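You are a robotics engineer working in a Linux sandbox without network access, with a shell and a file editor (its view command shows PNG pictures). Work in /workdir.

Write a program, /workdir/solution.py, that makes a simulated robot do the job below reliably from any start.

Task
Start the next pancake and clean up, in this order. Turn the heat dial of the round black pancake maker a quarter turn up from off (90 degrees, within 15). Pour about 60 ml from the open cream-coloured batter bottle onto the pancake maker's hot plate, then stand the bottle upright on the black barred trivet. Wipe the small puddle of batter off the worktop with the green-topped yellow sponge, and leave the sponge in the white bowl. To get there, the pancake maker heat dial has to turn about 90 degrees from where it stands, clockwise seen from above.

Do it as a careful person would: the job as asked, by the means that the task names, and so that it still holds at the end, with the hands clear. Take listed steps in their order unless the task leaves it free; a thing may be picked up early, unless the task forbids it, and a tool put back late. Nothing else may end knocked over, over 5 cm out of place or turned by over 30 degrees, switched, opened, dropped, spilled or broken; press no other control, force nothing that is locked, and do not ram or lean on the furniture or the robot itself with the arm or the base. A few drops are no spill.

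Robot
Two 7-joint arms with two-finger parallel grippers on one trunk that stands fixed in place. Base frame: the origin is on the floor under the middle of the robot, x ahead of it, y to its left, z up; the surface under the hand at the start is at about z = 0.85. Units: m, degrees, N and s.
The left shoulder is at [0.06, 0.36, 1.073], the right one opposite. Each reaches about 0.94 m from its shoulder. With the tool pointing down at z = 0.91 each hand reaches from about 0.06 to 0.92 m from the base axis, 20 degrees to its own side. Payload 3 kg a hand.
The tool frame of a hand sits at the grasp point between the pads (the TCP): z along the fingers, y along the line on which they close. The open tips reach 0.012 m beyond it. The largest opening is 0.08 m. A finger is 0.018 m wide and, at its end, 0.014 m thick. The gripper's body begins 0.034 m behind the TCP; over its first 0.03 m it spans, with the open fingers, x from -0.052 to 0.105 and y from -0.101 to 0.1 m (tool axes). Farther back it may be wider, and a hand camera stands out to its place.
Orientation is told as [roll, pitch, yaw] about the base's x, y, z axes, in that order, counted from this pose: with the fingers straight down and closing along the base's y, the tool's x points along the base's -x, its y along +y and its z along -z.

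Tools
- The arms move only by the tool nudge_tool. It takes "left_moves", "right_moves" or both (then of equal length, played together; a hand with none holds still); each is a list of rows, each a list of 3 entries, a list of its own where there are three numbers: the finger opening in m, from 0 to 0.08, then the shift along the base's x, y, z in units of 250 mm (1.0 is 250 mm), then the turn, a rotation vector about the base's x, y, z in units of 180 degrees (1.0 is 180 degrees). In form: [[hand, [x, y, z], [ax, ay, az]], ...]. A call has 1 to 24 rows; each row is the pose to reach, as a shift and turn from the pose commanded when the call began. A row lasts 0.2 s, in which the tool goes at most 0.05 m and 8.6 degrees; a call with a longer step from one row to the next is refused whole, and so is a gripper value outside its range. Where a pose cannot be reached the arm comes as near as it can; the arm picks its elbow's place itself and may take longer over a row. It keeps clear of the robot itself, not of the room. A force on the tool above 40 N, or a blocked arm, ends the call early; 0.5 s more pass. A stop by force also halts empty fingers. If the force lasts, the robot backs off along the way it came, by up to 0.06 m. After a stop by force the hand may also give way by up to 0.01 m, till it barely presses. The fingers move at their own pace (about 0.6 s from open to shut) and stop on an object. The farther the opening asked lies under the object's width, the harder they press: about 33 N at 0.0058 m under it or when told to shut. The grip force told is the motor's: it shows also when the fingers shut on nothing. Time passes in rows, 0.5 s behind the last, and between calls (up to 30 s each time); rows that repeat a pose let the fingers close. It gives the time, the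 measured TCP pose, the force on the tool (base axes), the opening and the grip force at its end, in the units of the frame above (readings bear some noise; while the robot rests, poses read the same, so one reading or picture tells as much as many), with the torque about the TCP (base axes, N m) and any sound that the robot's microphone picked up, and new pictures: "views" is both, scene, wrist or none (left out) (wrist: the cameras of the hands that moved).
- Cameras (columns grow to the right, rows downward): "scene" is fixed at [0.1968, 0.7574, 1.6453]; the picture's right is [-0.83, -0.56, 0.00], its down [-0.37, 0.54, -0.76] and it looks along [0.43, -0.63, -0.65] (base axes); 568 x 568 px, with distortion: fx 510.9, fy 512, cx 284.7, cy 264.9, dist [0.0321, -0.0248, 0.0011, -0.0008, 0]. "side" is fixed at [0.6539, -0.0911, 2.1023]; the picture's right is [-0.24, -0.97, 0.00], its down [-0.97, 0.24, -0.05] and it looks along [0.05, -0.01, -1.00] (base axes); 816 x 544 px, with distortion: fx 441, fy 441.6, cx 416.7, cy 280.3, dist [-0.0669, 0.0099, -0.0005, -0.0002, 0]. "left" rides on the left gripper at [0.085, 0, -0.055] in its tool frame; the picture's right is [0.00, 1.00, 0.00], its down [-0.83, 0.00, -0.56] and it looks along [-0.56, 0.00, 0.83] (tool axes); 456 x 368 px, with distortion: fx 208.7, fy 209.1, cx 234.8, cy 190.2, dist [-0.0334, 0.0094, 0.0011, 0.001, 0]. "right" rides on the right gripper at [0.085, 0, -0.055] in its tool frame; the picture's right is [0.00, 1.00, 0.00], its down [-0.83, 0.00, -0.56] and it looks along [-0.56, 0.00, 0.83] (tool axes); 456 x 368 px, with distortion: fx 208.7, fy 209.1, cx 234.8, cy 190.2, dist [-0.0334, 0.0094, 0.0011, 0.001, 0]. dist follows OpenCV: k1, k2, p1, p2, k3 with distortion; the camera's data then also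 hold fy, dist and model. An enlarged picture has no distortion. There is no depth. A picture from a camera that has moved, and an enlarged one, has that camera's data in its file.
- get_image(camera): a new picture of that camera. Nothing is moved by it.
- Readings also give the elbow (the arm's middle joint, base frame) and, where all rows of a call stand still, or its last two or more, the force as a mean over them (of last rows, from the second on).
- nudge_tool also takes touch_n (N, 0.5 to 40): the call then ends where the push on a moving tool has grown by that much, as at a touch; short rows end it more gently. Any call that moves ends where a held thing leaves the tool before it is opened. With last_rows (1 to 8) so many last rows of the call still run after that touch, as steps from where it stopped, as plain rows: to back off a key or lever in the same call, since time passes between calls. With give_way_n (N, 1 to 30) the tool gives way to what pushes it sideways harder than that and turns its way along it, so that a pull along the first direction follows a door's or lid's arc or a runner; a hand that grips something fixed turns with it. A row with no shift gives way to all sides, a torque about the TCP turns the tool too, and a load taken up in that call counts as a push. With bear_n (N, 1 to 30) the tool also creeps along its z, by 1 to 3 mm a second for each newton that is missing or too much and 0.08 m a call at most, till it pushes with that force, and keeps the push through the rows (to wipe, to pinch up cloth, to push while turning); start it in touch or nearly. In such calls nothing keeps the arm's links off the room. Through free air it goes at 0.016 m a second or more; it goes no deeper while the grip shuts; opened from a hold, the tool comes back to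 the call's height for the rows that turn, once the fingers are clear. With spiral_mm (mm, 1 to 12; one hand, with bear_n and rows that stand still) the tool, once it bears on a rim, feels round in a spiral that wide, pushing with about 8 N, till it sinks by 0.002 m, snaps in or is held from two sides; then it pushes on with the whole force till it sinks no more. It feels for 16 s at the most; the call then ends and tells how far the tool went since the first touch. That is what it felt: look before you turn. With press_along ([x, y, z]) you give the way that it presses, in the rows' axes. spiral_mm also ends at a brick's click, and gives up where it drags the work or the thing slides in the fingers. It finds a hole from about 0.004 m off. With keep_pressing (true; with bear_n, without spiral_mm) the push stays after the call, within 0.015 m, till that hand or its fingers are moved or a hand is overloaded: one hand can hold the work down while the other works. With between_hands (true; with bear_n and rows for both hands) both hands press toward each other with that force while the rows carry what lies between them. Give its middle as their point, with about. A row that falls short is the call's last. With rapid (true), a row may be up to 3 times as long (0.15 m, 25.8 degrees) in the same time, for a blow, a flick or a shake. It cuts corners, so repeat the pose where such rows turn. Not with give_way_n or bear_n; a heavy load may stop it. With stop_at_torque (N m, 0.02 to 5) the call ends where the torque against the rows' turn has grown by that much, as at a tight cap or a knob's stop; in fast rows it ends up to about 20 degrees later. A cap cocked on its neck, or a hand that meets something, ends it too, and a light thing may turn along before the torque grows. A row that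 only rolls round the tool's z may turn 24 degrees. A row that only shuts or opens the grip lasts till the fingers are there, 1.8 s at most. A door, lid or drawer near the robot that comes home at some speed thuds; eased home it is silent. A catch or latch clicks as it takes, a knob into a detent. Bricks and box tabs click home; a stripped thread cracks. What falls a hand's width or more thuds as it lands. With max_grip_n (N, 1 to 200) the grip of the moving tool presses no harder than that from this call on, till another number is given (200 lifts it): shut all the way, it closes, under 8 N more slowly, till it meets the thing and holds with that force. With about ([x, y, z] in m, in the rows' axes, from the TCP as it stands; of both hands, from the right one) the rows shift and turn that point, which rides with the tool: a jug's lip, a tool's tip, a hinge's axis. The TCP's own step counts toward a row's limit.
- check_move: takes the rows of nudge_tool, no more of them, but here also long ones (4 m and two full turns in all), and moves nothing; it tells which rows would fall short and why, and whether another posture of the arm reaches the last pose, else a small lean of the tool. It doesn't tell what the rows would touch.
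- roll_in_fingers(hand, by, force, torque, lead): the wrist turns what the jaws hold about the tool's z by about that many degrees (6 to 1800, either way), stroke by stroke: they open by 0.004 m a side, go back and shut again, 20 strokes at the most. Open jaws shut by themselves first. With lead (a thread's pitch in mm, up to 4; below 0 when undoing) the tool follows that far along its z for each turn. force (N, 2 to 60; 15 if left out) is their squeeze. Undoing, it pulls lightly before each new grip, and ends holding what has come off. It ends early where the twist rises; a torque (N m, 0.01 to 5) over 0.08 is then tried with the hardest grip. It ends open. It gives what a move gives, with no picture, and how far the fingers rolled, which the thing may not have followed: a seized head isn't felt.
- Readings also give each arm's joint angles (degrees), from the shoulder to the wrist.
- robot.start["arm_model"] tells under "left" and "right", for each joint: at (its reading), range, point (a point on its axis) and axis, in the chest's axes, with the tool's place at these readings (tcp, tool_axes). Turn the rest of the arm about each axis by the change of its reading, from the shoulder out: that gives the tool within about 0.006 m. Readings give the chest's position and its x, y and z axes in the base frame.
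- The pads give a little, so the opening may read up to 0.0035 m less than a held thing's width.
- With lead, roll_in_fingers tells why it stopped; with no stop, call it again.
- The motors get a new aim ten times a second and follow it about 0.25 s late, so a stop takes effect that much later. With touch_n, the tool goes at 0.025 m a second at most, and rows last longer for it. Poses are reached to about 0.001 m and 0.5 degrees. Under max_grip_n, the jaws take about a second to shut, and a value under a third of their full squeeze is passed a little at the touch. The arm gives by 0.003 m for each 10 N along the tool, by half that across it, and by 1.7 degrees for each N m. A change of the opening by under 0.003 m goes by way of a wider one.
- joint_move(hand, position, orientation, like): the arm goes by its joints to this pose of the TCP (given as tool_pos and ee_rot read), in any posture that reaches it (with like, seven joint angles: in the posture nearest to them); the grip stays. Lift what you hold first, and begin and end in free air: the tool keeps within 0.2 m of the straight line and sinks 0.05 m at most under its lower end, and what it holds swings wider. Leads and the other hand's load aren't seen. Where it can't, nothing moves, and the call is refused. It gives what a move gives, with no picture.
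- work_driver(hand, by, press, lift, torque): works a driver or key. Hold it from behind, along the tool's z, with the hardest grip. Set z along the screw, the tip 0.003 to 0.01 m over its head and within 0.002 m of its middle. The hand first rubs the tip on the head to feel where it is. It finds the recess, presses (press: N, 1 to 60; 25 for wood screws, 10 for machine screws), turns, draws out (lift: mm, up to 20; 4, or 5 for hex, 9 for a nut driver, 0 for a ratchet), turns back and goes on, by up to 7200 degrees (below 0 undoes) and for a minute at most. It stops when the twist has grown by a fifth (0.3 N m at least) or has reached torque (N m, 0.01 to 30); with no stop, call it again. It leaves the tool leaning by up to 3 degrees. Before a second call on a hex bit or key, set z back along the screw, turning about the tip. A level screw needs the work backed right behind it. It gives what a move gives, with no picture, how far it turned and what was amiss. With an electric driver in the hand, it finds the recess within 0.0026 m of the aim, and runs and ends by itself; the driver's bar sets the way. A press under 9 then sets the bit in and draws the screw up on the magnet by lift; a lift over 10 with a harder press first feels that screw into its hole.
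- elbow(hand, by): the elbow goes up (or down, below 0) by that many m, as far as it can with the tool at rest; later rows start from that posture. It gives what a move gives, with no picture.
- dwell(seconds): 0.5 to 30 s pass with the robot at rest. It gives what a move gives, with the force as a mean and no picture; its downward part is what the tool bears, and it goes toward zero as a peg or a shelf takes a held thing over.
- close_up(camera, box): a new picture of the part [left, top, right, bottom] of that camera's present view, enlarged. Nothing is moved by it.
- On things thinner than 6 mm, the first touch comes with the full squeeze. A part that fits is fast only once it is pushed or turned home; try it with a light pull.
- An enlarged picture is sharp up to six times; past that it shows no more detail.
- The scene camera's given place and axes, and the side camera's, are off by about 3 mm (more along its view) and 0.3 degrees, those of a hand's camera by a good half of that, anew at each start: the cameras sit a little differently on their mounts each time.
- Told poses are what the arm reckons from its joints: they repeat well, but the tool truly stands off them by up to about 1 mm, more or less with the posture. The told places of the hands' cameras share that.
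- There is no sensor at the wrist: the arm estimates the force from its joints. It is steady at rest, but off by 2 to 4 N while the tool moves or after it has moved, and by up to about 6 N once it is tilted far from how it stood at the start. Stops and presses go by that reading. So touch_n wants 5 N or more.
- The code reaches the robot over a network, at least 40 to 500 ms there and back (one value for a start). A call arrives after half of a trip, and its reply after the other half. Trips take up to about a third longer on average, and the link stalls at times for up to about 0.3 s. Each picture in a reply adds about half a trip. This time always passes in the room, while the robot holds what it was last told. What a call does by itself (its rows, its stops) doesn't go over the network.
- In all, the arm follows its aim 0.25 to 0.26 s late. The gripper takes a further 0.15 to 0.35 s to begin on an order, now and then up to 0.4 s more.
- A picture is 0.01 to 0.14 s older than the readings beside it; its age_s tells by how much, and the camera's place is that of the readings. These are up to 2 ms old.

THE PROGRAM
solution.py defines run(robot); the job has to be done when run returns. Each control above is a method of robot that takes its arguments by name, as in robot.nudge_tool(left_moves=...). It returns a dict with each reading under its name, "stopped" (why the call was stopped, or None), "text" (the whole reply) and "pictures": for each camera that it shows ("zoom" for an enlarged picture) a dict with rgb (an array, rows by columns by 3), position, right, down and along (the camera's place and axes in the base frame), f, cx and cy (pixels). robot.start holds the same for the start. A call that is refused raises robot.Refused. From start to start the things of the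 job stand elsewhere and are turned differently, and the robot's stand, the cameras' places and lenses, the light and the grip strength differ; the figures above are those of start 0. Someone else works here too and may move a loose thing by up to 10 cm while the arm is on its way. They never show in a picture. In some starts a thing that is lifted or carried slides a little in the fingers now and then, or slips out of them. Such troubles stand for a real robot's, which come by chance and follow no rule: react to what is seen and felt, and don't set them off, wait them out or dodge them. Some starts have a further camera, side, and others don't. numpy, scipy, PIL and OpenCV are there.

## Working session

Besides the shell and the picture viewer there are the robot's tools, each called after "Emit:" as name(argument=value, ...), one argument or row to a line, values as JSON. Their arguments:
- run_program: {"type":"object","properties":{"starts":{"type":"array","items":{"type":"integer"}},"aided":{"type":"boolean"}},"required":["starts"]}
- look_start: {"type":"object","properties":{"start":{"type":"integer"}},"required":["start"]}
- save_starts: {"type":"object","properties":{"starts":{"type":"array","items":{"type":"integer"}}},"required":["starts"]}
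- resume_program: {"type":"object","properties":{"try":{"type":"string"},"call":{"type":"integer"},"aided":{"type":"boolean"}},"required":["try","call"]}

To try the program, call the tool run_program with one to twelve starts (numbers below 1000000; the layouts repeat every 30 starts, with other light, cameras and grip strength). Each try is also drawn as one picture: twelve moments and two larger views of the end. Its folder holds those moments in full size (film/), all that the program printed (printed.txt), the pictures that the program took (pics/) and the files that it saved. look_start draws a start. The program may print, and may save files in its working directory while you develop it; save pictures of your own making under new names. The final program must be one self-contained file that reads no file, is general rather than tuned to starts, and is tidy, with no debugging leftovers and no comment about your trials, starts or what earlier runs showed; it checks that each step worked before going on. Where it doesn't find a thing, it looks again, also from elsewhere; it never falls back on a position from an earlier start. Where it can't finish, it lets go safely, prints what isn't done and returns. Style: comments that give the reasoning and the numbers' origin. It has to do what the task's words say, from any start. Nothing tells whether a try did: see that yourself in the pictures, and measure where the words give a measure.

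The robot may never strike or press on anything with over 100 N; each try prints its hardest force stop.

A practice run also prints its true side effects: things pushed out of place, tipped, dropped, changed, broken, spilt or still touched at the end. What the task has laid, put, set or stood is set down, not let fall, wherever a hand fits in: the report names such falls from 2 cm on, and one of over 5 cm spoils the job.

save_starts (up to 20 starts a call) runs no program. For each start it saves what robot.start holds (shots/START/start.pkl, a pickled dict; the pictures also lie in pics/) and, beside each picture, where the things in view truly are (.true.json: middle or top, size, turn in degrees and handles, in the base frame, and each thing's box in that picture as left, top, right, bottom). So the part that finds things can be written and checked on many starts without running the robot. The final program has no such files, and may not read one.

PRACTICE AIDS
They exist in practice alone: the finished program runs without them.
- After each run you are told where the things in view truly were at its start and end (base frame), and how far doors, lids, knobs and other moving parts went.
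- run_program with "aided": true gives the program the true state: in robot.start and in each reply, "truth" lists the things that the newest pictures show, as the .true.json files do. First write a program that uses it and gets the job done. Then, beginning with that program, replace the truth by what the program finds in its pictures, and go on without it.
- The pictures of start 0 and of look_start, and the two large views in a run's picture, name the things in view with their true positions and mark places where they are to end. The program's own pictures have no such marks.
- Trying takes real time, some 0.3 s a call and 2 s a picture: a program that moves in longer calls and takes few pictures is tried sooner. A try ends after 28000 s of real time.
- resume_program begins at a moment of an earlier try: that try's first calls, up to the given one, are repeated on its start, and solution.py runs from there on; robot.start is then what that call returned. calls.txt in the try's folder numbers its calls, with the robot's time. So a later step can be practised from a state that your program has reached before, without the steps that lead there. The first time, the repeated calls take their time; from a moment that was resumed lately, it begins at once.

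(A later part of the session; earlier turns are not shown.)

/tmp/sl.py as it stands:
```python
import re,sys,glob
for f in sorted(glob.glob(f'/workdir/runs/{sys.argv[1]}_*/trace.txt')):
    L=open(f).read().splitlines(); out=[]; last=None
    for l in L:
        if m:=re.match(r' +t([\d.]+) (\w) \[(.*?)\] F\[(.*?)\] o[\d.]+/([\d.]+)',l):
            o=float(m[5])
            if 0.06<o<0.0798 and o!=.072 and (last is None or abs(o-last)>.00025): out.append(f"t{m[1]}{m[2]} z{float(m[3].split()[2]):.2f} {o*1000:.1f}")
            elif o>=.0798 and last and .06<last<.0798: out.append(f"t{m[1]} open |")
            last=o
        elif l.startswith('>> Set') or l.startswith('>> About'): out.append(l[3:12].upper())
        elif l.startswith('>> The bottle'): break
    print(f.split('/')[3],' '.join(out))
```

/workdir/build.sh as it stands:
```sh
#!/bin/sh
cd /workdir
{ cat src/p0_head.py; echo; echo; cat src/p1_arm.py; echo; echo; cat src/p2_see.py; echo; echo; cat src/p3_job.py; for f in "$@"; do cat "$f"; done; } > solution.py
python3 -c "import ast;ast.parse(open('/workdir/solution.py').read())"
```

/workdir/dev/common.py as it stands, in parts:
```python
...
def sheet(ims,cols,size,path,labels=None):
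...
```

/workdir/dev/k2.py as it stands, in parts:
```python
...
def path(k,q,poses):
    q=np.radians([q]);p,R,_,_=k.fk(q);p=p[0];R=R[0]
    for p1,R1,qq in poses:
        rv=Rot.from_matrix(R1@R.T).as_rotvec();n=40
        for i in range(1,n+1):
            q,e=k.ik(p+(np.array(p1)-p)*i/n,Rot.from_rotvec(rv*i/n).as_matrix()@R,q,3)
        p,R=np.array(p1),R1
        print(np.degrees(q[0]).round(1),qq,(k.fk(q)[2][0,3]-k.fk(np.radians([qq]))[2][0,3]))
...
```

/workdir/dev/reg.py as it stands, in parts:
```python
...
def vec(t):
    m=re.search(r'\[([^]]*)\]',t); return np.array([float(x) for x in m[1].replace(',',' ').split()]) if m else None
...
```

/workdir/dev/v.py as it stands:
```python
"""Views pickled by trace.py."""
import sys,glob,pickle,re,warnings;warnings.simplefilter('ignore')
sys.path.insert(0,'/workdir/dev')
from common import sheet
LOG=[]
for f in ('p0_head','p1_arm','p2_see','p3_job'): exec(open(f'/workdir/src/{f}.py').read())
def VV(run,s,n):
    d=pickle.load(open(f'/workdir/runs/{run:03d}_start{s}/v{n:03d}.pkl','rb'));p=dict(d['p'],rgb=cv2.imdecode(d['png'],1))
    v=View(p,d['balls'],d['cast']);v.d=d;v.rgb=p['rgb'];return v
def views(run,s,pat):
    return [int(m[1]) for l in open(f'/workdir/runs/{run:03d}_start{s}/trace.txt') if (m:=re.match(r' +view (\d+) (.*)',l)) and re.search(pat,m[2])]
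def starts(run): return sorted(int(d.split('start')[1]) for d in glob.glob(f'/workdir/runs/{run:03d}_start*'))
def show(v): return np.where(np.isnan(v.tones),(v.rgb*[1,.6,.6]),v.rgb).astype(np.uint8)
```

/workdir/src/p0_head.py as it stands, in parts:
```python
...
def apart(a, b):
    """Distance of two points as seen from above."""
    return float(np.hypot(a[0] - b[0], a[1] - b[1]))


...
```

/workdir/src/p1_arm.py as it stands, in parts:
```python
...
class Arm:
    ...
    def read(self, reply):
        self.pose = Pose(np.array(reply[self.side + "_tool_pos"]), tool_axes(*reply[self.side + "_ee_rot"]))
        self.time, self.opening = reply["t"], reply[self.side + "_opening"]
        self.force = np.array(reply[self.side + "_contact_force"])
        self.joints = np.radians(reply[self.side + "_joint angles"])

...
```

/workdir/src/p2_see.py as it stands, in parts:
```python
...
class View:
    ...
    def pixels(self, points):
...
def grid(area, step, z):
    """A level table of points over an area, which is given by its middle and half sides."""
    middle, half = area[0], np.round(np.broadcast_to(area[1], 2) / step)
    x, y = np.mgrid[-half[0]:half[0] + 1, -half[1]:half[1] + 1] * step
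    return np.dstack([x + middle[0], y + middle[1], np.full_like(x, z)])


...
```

```bash
cd /workdir && ./build.sh; python3 /tmp/sl.py 031 | cut -c1-260; grep -h "NOT REACHED\|FAILED\|heard" runs/031_*/trace.txt | cut -c1-200 | head; cat > /tmp/e2.py <<'E'
import sys; sys.path.insert(0,'/workdir/dev')
from v import *
from reg import vec
for run in (21,22,26,28,31):
  o=[]
  for s in starts(run):
    T=open(f'/workdir/runs/{run:03d}_start{s}/trace.txt').read()
    b=[vec(l) for l in T.split('bottle_sag')[0].split('Setback')[0].splitlines() if 'locate bottle 0.6' in l or 'fit_bottle' in l]
    p=[vec(l) for l in T.splitlines() if 'locate sponge' in l and 'None' not in l]
    o.append(f"{s}:{apart(b[0],b[-1])*1000:.0f}/{apart(p[0],p[-1])*1000:.0f}")
  print(run,*o)
ims=[]
for s in starts(31):
    ns=views(31,s,'batter_on_worktop'); T=open(f'/workdir/runs/031_start{s}/trace.txt').read()
    c=vec([l for l in T.split('find_puddle')[1].splitlines() if l.startswith('    batter')][0])
    for n in (ns[1],ns[-1]):
        v=VV(31,s,n); ims.append(cv2.remap(v.rgb,v.pixels(grid((c,.1),.001,.85)),None,cv2.INTER_LINEAR))
sheet(ims,8,(170,170),'/tmp/a.png')
E
python3 /tmp/e2.py
```

```text
031_start68 t83.8r z0.95 76.4 t85.5 open | t91.0r z0.94 79.0 t92.9r z0.95 78.5 ABOUT 64  t139.9 open | t145.4r z0.94 64.0 t148.3 open |
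031_start69 t90.4r z0.95 79.6 ABOUT 58  t140.8 open | t146.8r z0.94 64.0 t149.9 open |
031_start70 t91.6r z0.95 77.5 t93.6 open | t100.0r z0.95 79.4 ABOUT 61  t134.4l z1.25 78.2 t141.4r z1.05 74.1 t150.6 open | t156.7r z0.96 64.0 t159.7 open |
031_start71 t106.3r z0.95 79.2 ABOUT 57  t166.7 open | t173.6r z0.94 63.9 t177.0 open |
031_start72 t87.2r z0.94 64.1 t89.2 open | t95.4r z0.94 78.5 t97.8 open | t103.6r z0.95 79.6 ABOUT 57  t152.7 open | t158.3r z0.94 64.1 t161.1 open |
031_start73 t90.1r z0.94 79.4 t92.2 open | t94.3r z1.05 79.4 ABOUT 58  t131.4r z1.05 77.8 t140.0 open | t146.2r z0.95 64.0 t149.3 open |
031_start74 t84.4r z0.95 79.3 ABOUT 66  t131.7r z0.96 79.0 t133.2 open | t138.6r z0.94 64.0 t141.3 open |
031_start75 t94.6r z0.95 77.0 t97.0 open | t103.2r z0.95 79.6 ABOUT 54  t151.7 open | t157.4r z0.97 64.1 t160.1 open |
031_start76 t95.4r z0.95 79.4 t117.2r z1.04 77.1 ABOUT 53  SETBACK:  t133.5r z1.04 74.1 t141.0 open | t147.2r z0.93 64.0 t150.3 open | t205.4r z0.95 79.4 t223.2 open | t229.4r z0.94 64.0 t233.4 open |
031_start77 t109.8r z0.95 79.5 t133.6r z1.04 79.2 ABOUT 56  t168.4 open | t175.1r z0.94 64.1 t178.5 open |
031_start78 t109.4r z0.94 63.2 t112.2 open | t119.8r z0.94 79.5 t145.5r z1.05 79.2 ABOUT 73  t175.5 open | t182.1r z0.94 64.1 t185.3 open |
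031_start79 t92.0r z0.94 79.4 t107.5r z1.04 76.1 SETBACK:  t112.8r z1.05 75.4 t120.0 open | t126.2r z0.93 64.0 t129.5 open | t172.8r z0.95 79.7 ABOUT 56  t225.7 open | t231.9r z0.94 64.0 t235.0 open |
21 21:2/340 22:3/7 23:7/10 24:5/6 27:11/10 28:4/248 31:5/205 32:7/283
22 33:17/17 34:5/1 35:22/8 37:4/5 38:1/4 39:7/10 40:13/15 44:8/12
26 45:7/290 46:5/169 47:4/230 48:16/307 49:5/211 50:9/6 51:4/342 52:3/6 53:11/9 54:10/10 55:3/12 56:9/375
28 54:9/10 55:3/12 57:2/6 58:3/245 59:6/9 61:11/198 62:4/273 63:10/15 64:4/6 65:16/15 66:3/265 67:6/3
31 68:3/283 69:18/20 70:4/306 71:7/2 72:6/6 73:3/270 74:12/5 75:14/287 76:8/176 77:6/240 78:6/315 79:6/208
```

View /tmp/a.png

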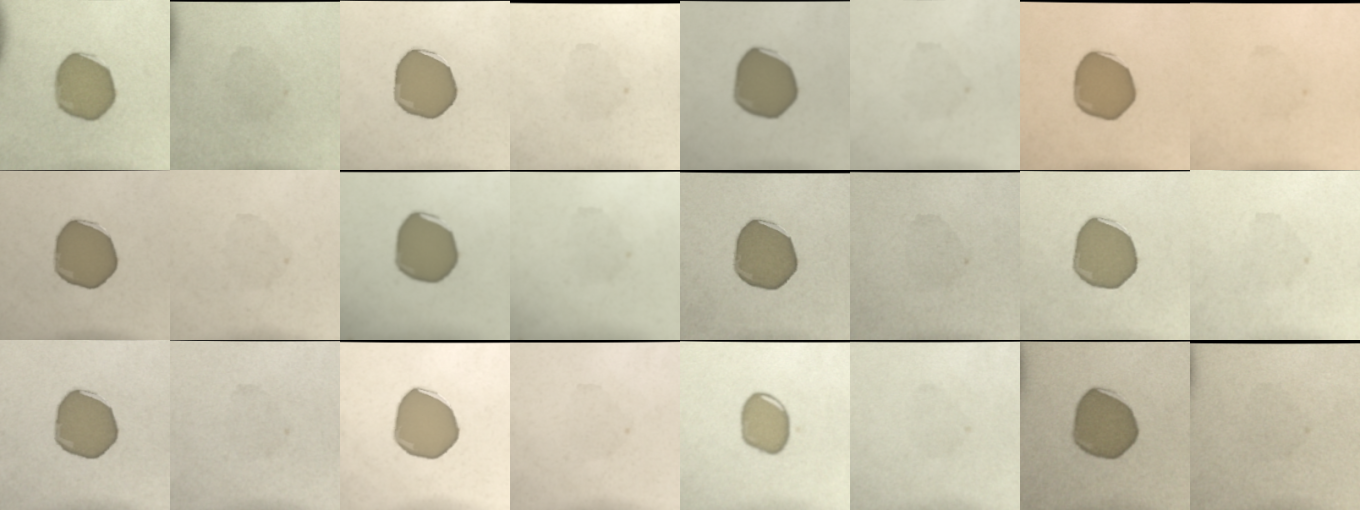

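```bash
cd /workdir && wc solution.py && sed -n 1,420p solution.py
```

```text
 1189  7306 60467 solution.py
"""Start the next pancake and clean up.

The left hand turns the heat dial and serves as a movable eye. The right hand
pours, stands the bottle on the trivet, wipes the puddle up and leaves the
sponge in the bowl. Things are found by their known shape and colour, looked
for again just before they are touched, and every step is checked by sight or
by feel. Units are metres, degrees, newtons and millilitres, in the base frame.
"""
from collections import namedtuple
from contextlib import suppress
from itertools import product

import cv2
import numpy as np
from scipy import ndimage
from scipy.spatial.transform import Rotation

# Sizes of the things themselves; tops are heights above the floor.
WORKTOP, HOT_PLATE_TOP, TRIVET_TOP, BOWL_TOP = 0.85, 0.916, 0.868, 0.918
DIAL_FROM_MIDDLE, DIAL_HEIGHT, DIAL_LEAN, KNOB_HEIGHT = 0.181, 0.888, 23.4, 0.014
SPONGE_LENGTH, SPONGE_WIDTH, SPONGE_THICKNESS = 0.09, 0.06, 0.032
BOTTLE_RADIUS, BOTTLE_HEIGHT, LABEL_TOP = 0.042, 0.212, 0.143
# Points on the bottle's body, shoulder and neck: radius, height over the foot, change of radius with height.
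BOTTLE_PROFILE = np.array([(BOTTLE_RADIUS, h, 0) for h in np.linspace(0.02, 0.148, 9)]
                          + [(0.0413, 0.157, -0.11), (0.039, 0.168, -0.37), (0.0365, 0.175, -0.37),
                             (0.033, 0.1812, -0.89), (0.029, 0.1857, -0.89)]
                          + [(0.02, h, 0) for h in (0.197, 0.203, 0.209)])

OPEN, SHUT, ROW_TIME = 0.08, 0.0, 0.2
UP = np.array([0.0, 0.0, 1.0])
# The hand camera's place in the tool frame, and the angle of its view to the fingers.
CAMERA_PLACE, CAMERA_SLANT = np.array([0.085, 0.0, -0.055]), 34.0


class Setback(Exception):
    """A step did not go as it should; the message says what was seen or felt."""


# ---------------------------------------------------------------- geometry

Pose = namedtuple("Pose", "place axes")  # the columns of axes are the tool's x, y and z


def unit(v):
    return v / np.linalg.norm(v, axis=-1, keepdims=True)


def heading(degrees):
    """Level unit vector(s) at that angle from the base's x."""
    a = np.radians(degrees)
    return np.stack([np.cos(a), np.sin(a), np.zeros_like(a)], axis=-1)


def bearing(v):
    return np.degrees(np.arctan2(v[1], v[0]))


def turn(axis, degrees):
    return Rotation.from_rotvec(np.radians(degrees) * np.asarray(axis, float)).as_matrix()


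def at_height(point, z):
    return np.array([point[0], point[1], z])


def apart(a, b):
    """Distance of two points as seen from above."""
    return float(np.hypot(a[0] - b[0], a[1] - b[1]))


def tool_axes(roll, pitch, yaw):
    """Tool axes for an orientation as the robot tells it."""
    return Rotation.from_euler("xyz", [roll, pitch, yaw], degrees=True).as_matrix() @ np.diag([-1.0, 1.0, -1.0])


def pointing(fingers, camera_side):
    """Tool axes from two unit vectors at right angles: along the fingers and toward the camera."""
    return np.column_stack([camera_side, np.cross(fingers, camera_side), fingers])


def shifted(pose, by):
    return Pose(pose.place + by, pose.axes)


def backed(pose, distance):
    return shifted(pose, -distance * pose.axes[:, 2])


def between(a, b, share):
    spin = Rotation.from_matrix(b.axes @ np.swapaxes(a.axes, -1, -2)).as_rotvec()
    return Pose(a.place + share * (b.place - a.place), Rotation.from_rotvec(share * spin).as_matrix() @ a.axes)


def steps_needed(a, b, metres, degrees):
    angle = np.degrees(Rotation.from_matrix(b.axes @ np.swapaxes(a.axes, -1, -2)).magnitude())
    length = np.linalg.norm(b.place - a.place, axis=-1)
    return max(1, int(np.ceil(max(np.max(length) / metres, np.max(angle) / degrees))))


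def raised(pose, z):
    return Pose(at_height(pose.place, max(z, pose.place[2])), pose.axes)


def turned(pose, point, axis, degrees):
    spin = turn(axis, degrees)
    return Pose(point + spin @ (pose.place - point), spin @ pose.axes)


def viewpoint(target, distance, slant, yaw, high=0.0):
    """Pose from which the hand camera sees the target so many degrees high in its picture.

    The line of sight slants from straight down toward yaw.
    """
    axes = tool_axes(0, CAMERA_SLANT - slant - high, yaw)
    sight = np.sin(np.radians(slant)) * heading(yaw) - np.cos(np.radians(slant)) * UP
    return Pose(target - distance * sight - axes @ CAMERA_PLACE, axes)


# ---------------------------------------------------------------- the arms

# Balls that cover the right arm, fitted to its outline in the fixed cameras; the left is its mirror image.
# Shoulder and elbow: offset along the joint's axis, radius. Upper arm: share of the way to joint 3, radius.
SHOULDER_BALLS = np.array([(-0.07, 0.062), (0.07, 0.062)])
UPPER_ARM_BALLS = np.array([(0.0, 0.075), (0.35, 0.065), (0.7, 0.06)])
ELBOW_BALLS = np.array([(-0.06, 0.055), (0.0, 0.06), (0.06, 0.055)])
# Forearm: offsets from the wrist along the axes of joints 5 and 6, radius.
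FOREARM_BALLS = np.array([(-0.29, 0, 0.058), (-0.22, 0, 0.055), (-0.18, 0.05, 0.045), (-0.12, 0.08, 0.035),
                          (-0.06, 0.09, 0.04), (0, 0.08, 0.052), (0, 0.025, 0.053), (0, -0.03, 0.052)])
# Hand: place in the tool frame, radius.
HAND_BALLS = np.array([(0, 0, -0.25, 0.047), (0, 0, -0.195, 0.047), (0, 0, -0.14, 0.046), (0, -0.068, -0.125, 0.027),
                       (0.085, 0, -0.06, 0.026), (0.05, 0, -0.085, 0.018), (-0.037, 0, -0.06, 0.022)]
                      + [(0, y, z, 0.027) for y in np.linspace(-0.078, 0.078, 5) for z in (-0.058, -0.085)])
# Finger: place in the tool frame with y counted from the pad's face, radius.
FINGER_BALLS = np.array([(x, y, z, r) for x in (-0.004, 0.004) for y, z, r in
                         [(0.007, 0.005, 0.008), (0.009, -0.006, 0.009), (0.013, -0.017, 0.01), (0.014, -0.03, 0.014)]])
# Obstacles are upright cylinders (x, y, radius, top). These two are always there: worktop and mast.
FIXTURES = [(0.0, 0.0, 9.0, WORKTOP), (-0.15, 0.0, 0.04, 3.0)]
NOTHING = np.zeros((0, 4))
ELBOW_STRETCHED = 27.0  # the reading of joint 4 at which the wrist is farthest from the shoulder


class Arm:
    """One arm: moves it, and rehearses routes on its joint model."""

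    def __init__(self, robot, side):
        self.robot, self.side = robot, side
        self.mirror = 1 if side == "right" else -1
        model = robot.start["arm_model"][side]
        chest, origin = np.array(robot.start["chest axes"]), np.array(robot.start["chest position"])
        self.rest, self.limits = np.radians(model["at"]), np.radians(model["range"])
        self.pivots, self.spindles = np.array(model["point"]) @ chest + origin, unit(np.array(model["axis"]) @ chest)
        self.rest_pose = Pose(np.array(model["tcp"]) @ chest + origin, (np.array(model["tool_axes"]) @ chest).T)
        self.read(robot.start)
        self.aim = self.pose  # rows count from the commanded pose, not from the measured one
        self.grip = min(self.opening, OPEN)
        self.hindrance = None
        self.load = NOTHING  # balls in the tool frame that cover what the hand holds

    def read(self, reply):
        self.pose = Pose(np.array(reply[self.side + "_tool_pos"]), tool_axes(*reply[self.side + "_ee_rot"]))
        self.time, self.opening = reply["t"], reply[self.side + "_opening"]
        self.force = np.array(reply[self.side + "_contact_force"])
        self.joints = np.radians(reply[self.side + "_joint angles"])

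    def rows(self, poses):
        rows, last = [], np.zeros(3)
        for pose in poses:
            spin = Rotation.from_matrix(pose.axes @ self.aim.axes.T).as_rotvec() / np.pi
            last = spin - 2 * unit(spin) if np.linalg.norm(spin - last) > 1 else spin  # go on past a half turn
            rows.append([float(self.grip), ((pose.place - self.aim.place) / 0.25).tolist(), last.tolist()])
        return {self.side + "_moves": rows}

    def steps(self, route, pace, swing):
        """Poses that lead straight from one of the route to the next, at most pace metres and swing degrees apart."""
        poses, last = [], self.aim
        for pose in route:
            n = steps_needed(last, pose, pace, swing)
            poses += [between(last, pose, (i + 1) / n) for i in range(n)]
            last = pose
        return poses

    def reaches(self, route):
        """The robot's own verdict on a route; 24 such steps stay within the 4 m and two turns that it checks."""
        return "fall short" not in self.robot.check_move(**self.rows(self.steps(route, 0.16, 29)[:24]))["text"]

    def play(self, poses, grip=None, **options):
        """Run one row for each pose. False if the arm was stopped or fell short."""
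        self.grip = self.grip if grip is None else grip
        for first in range(0, len(poses), 24):
            batch = poses[first:first + 24]
            reply = self.robot.nudge_tool(**self.rows(batch), **options)
            self.read(reply)
            if reply["stopped"] or "out of reach" in reply["text"]:
                self.aim, self.hindrance = self.pose, reply["stopped"] or "out of reach"
                return False
            self.aim = batch[-1]
        return True

    def go(self, *route, pace=0.04, swing=7.0, **options):
        return self.play(self.steps(route, pace, swing), **options)

    def move(self, *route, **options):
        """Like go, for a route on which nothing should be in the way."""
        if not self.go(*route, **options):
            raise Setback(f"the {self.side} arm did not get through: {self.hindrance}")

    def set_grip(self, opening, force=200):
        """Open or shut the fingers. They may start 0.75 s late, so this waits till they have come to rest."""
        self.play([self.aim] * 2, opening, max_grip_n=force)
        for _ in range(5):
            before = self.opening
            self.play([self.aim])
            if abs(self.opening - before) < 0.0005:
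                return

    def chain(self, joints):
        """Tool pose, joint places and joint axes for each row of joint angles."""
        spin, shift = np.tile(np.eye(3), (len(joints), 1, 1)), np.zeros((len(joints), 3))
        pivots, spindles = [], []
        for pivot, spindle, angle in zip(self.pivots, self.spindles, (joints - self.rest).T):
            pivots.append(spin @ pivot + shift)
            spindles.append(spin @ spindle)
            spin = spin @ Rotation.from_rotvec(np.outer(angle, spindle)).as_matrix()
            shift = pivots[-1] - spin @ pivot
        tool = Pose(spin @ self.rest_pose.place + shift, spin @ self.rest_pose.axes)
        return tool, np.stack(pivots, 1), np.stack(spindles, 1)

    def balls(self, joints):
        """For each row of joint angles, the balls (x, y, z, radius) that cover arm, hand, fingers and load."""
        tool, at, axis = self.chain(joints)
        finger = FINGER_BALLS + [0, self.opening / 2, 0, 0]
        hand = np.vstack([HAND_BALLS * [1, self.mirror, 1, 1], finger, finger * [1, -1, 1, 1], self.load])
        centres = np.hstack([at[:, [1]] + SHOULDER_BALLS[:, :1] * axis[:, [1]],
                             at[:, [1]] + UPPER_ARM_BALLS[:, :1] * (at[:, [2]] - at[:, [1]]),
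                             at[:, [3]] + ELBOW_BALLS[:, :1] * axis[:, [3]],
                             at[:, [5]] + self.mirror * FOREARM_BALLS[:, :2] @ axis[:, 4:6],
                             tool.place[:, None] + hand[:, :3] @ np.swapaxes(tool.axes, 1, 2)])
        radii = np.hstack([part[:, -1] for part in (SHOULDER_BALLS, UPPER_ARM_BALLS, ELBOW_BALLS, FOREARM_BALLS, hand)])
        return np.dstack([centres, np.tile(radii, (len(joints), 1))])

    def body(self):
        return self.balls(self.joints[None])[0]

    def follow(self, joints, goal):
        """Joint angles for nearby goals, and what is left of the error. Like the arm, it moves its joints least."""
        for _ in range(3):
            tool, at, axis = self.chain(joints)
            twist = Rotation.from_matrix(goal.axes @ np.swapaxes(tool.axes, 1, 2)).as_rotvec()
            error = np.hstack([goal.place - tool.place, 0.3 * twist])
            rates = np.concatenate([np.cross(axis, tool.place[:, None] - at), 0.3 * axis], 2)
            change = rates @ np.linalg.solve(np.swapaxes(rates, 1, 2) @ rates + 1e-4 * np.eye(6), error[..., None])
            joints = np.clip(joints + np.clip(change[..., 0], -0.4, 0.4), *self.limits.T)
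        return joints, np.linalg.norm(error, axis=1)

    def margins(self, joints, cylinders, neighbour):
        """For each row of joint angles, the metres left to each obstacle, to the other arm and to the joints' ends."""
        balls = self.balls(joints)[:, :, None]
        x, y, radius, top = np.array(FIXTURES + cylinders).T
        beside = np.hypot(balls[..., 0] - x, balls[..., 1] - y) - radius
        gaps = np.hypot(np.maximum(beside, 0), np.maximum(balls[..., 2] - top, 0)) - balls[..., 3]
        gaps[:, -2 * len(FINGER_BALLS) - len(self.load):, 0] = np.inf  # fingers and load may near the worktop
        to_other = np.linalg.norm(balls[..., :3] - neighbour[:, :3], axis=-1) - balls[..., 3] - neighbour[:, 3]
        slack = np.degrees(np.hstack([joints - self.limits[:, 0], self.limits[:, 1] - joints]))
        # The robot keeps its arms some 3 cm apart. A degree left to a joint's end counts as 2 mm, and one left
        # to the stretched elbow as 0.5 mm: near that posture the arm no longer follows its model.
        return np.hstack([gaps.min(1), to_other.min(1) - 0.03, 0.002 * slack,
                          0.0005 * (np.degrees(joints[:, [3]]) - ELBOW_STRETCHED)])

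    def rehearse(self, routes, obstacles, other):
        """The least room, in metres, that each route leaves; below zero it cannot be driven.

        Routes are equally long lists of poses, and obstacles has a list of cylinders for each of their legs.
        """
        joints = np.tile(self.joints, (len(routes), 1))
        last, room = self.chain(joints)[0], np.full(len(routes), np.inf)
        neighbour = other.body()
        for goals, cylinders in zip(zip(*routes), obstacles):
            goal = Pose(np.array([p.place for p in goals]), np.array([p.axes for p in goals]))
            present = self.margins(self.joints[None], cylinders, neighbour)
            n = steps_needed(last, goal, 0.025, 6)
            for i in range(n):
                before = joints
                joints, error = self.follow(joints, between(last, goal, (i + 1) / n))
                margins = self.margins(joints, cylinders, neighbour)
                margins[margins > present - 0.003] = np.inf  # a tight place may always be left
                whirl = np.degrees(np.abs(joints - before).max(1))  # over 24 degrees a step at a singular posture
                room = np.minimum.reduce([room, margins.min(1), 0.002 * (24 - whirl),
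                                          np.where(error > 0.002, -error, np.inf)])
            last = goal
        return room


# ---------------------------------------------------------------- seeing

# A tone is the logarithm of red, green and blue over the worktop's, which cancels exposure and colour cast.
# These weights turn a tone into how much lighter, yellower or greener than the worktop it is.
LIGHT, YELLOW, GREEN = np.array([1, 1, 1]) / 3, np.array([0.5, 0.5, -1]), np.array([-1, 1, 0])
# Middle and half sides of the part of the worktop that the arms can reach.
WORK_AREA = (np.array([0.67, -0.03]), np.array([0.42, 0.7]))
NEARBY = 0.03  # two sightings of a thing that has not been moved agree within this
CLIPPED = np.log(248 + 5)  # grain and blur pull an overexposed channel down from 255 to about this


class View:
    """A picture, less what the given balls hide, that tells the tone at points of the room."""

    def __init__(self, picture, balls, cast=None):
        self.eye = np.array(picture["position"])
        self.axes = np.array([picture["right"], picture["down"], picture["along"]])
        self.focal = np.array([picture["f"], picture.get("fy", picture["f"])])
        self.middle, self.lens = np.array([picture["cx"], picture["cy"]]), np.array(picture.get("dist", np.zeros(5)))
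        colours = np.log(cv2.GaussianBlur(picture["rgb"].astype(np.float32), (0, 0), 0.7) + 5)

        flat = (np.dstack(np.indices(colours.shape[:2])[::-1]) - self.middle) / self.focal
        flat = cv2.undistortPoints(flat.reshape(-1, 1, 2), np.eye(3), self.lens).reshape(flat.shape)
        self.field = np.max(np.sum(flat ** 2, -1))
        rays = unit(flat @ self.axes[:2] + self.axes[2])
        for offset, radius in zip(balls[:, :3] - self.eye, balls[:, 3] + 0.004):  # 4 mm for the camera's error
            if offset @ offset > max(radius, 0.05) ** 2:  # nearer balls are the camera's own housing
                colours[rays @ offset > np.sqrt(offset @ offset - radius ** 2)] = np.nan

        # A close view may show little of the worktop, so its cast can be given. Blue is the last to be overexposed.
        self.tones, clipped = colours, (colours > CLIPPED) & (colours[..., 2:] < CLIPPED)
        seen = self.tone(grid(WORK_AREA, 0.01, WORKTOP))
        self.cast = commonest_bright(seen[seen.max(-1) < CLIPPED]) if cast is None else cast
        self.tones -= self.cast - self.cast[2] + commonest_bright(seen[np.isfinite(seen[..., 2])])[2]
        # An overexposed channel is taken to follow the next dimmer one, as it does on the worktop.
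        order = np.argsort(self.cast)
        for dimmer, channel in zip(order, order[1:]):
            lost = clipped[..., channel]
            self.tones[lost, channel] = np.maximum(self.tones[lost, channel], self.tones[lost, dimmer])

    def pixels(self, points):
        local = (points - self.eye) @ self.axes.T
        x, y = np.moveaxis(local[..., :2] / np.maximum(local[..., 2:], 1e-3), -1, 0)
        k1, k2, p1, p2, k3 = self.lens
        r2 = x * x + y * y
        radial = 1 + r2 * (k1 + r2 * (k2 + r2 * k3)) + 2 * (p1 * y + p2 * x)
        pixels = np.stack([x * radial + p2 * r2, y * radial + p1 * r2], -1) * self.focal + self.middle
        return np.where((r2 <= self.field)[..., None], pixels, -9).astype(np.float32)

    def tone(self, points):
        """Tones for a table of points; not a number where a point is hidden or outside the picture."""
        return cv2.remap(self.tones, self.pixels(points), None, cv2.INTER_LINEAR, borderValue=[np.nan] * 3)


def commonest_bright(colours):
    """The colour of the worktop, picked from colours seen on it and on what stands there."""
    if len(colours) == 0:
        return np.zeros(3)
    return np.median(colours[colours[:, 2] > np.percentile(colours[:, 2], 90) - 0.3], 0)


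def grid(area, step, z):
    """A level table of points over an area, which is given by its middle and half sides."""
    middle, half = area[0], np.round(np.broadcast_to(area[1], 2) / step)
    x, y = np.mgrid[-half[0]:half[0] + 1, -half[1]:half[1] + 1] * step
    return np.dstack([x + middle[0], y + middle[1], np.full_like(x, z)])


def peak(points, scores):
    """The middle of the best-scoring patch, and its score."""
    patches, _ = ndimage.label(scores >= scores.max() - 0.02)
    return points[patches == patches.flat[scores.argmax()]].mean(0), scores.max()


def largest_patch(mask):
    patches, count = ndimage.label(mask)
    return patches == 1 + np.argmax(np.bincount(patches.ravel())[1:]) if count else mask


def ramp(value, none, full):
    return np.clip((value - none) / (full - none), 0, 1)


# Each colour's limits lie between the thing's own tone and that of the worktop, shaded or not.
def black(tone):
    return ramp(tone @ LIGHT, -0.35, -0.65) * ramp(tone @ GREEN, 0.2, 0.1)


def white(tone):
    shade = np.maximum(-tone @ LIGHT, 0)  # shade yellows both china and worktop
    return ramp(tone @ YELLOW - 0.08 * shade, -0.018, -0.045) * ramp(shade, 0.9, 0.7)


def pale(tone):
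    """So light that overexposure may have bleached it."""
    return ramp(tone @ LIGHT, -0.25, -0.15)


def cream(tone):
    return np.maximum(ramp(tone @ (YELLOW - GREEN), 0.02, 0.05) * ramp(tone @ LIGHT, -0.9, -0.7), pale(tone))


def dim_cream(tone):
    return ramp(tone @ LIGHT, -0.35, -0.55) * ramp(tone @ YELLOW, 0.03, 0.07) * ramp(tone @ GREEN, 0.05, 0.0)


def batter(tone):
    return ramp(tone @ (YELLOW - GREEN), 0.05, 0.11) * ramp(tone @ YELLOW, 0.45, 0.35) * ramp(tone @ LIGHT, -0.9, -0.7)


def pancake(tone):
    return np.maximum(batter(tone), pale(tone))


def sponge_green(tone):
    return (tone @ GREEN > 0.2) & (tone @ YELLOW > -0.15)


def sponge_green_or_yellow(tone):
    return sponge_green(tone) | (tone @ YELLOW > 0.4) & (tone @ GREEN > -0.25)


# Round things are known by their colour in a band within the rim, and by its lack in a band without.
Disc = namedtuple("Disc", "radius height band colour")
DISCS = {"pancake maker": Disc(0.158, 0.912, 0.03, black), "trivet": Disc(0.09, TRIVET_TOP, 0.01, black),
         "bowl": Disc(0.075, BOWL_TOP, 0.012, white), "dinner plate": Disc(0.128, 0.872, 0.02, white)}
```

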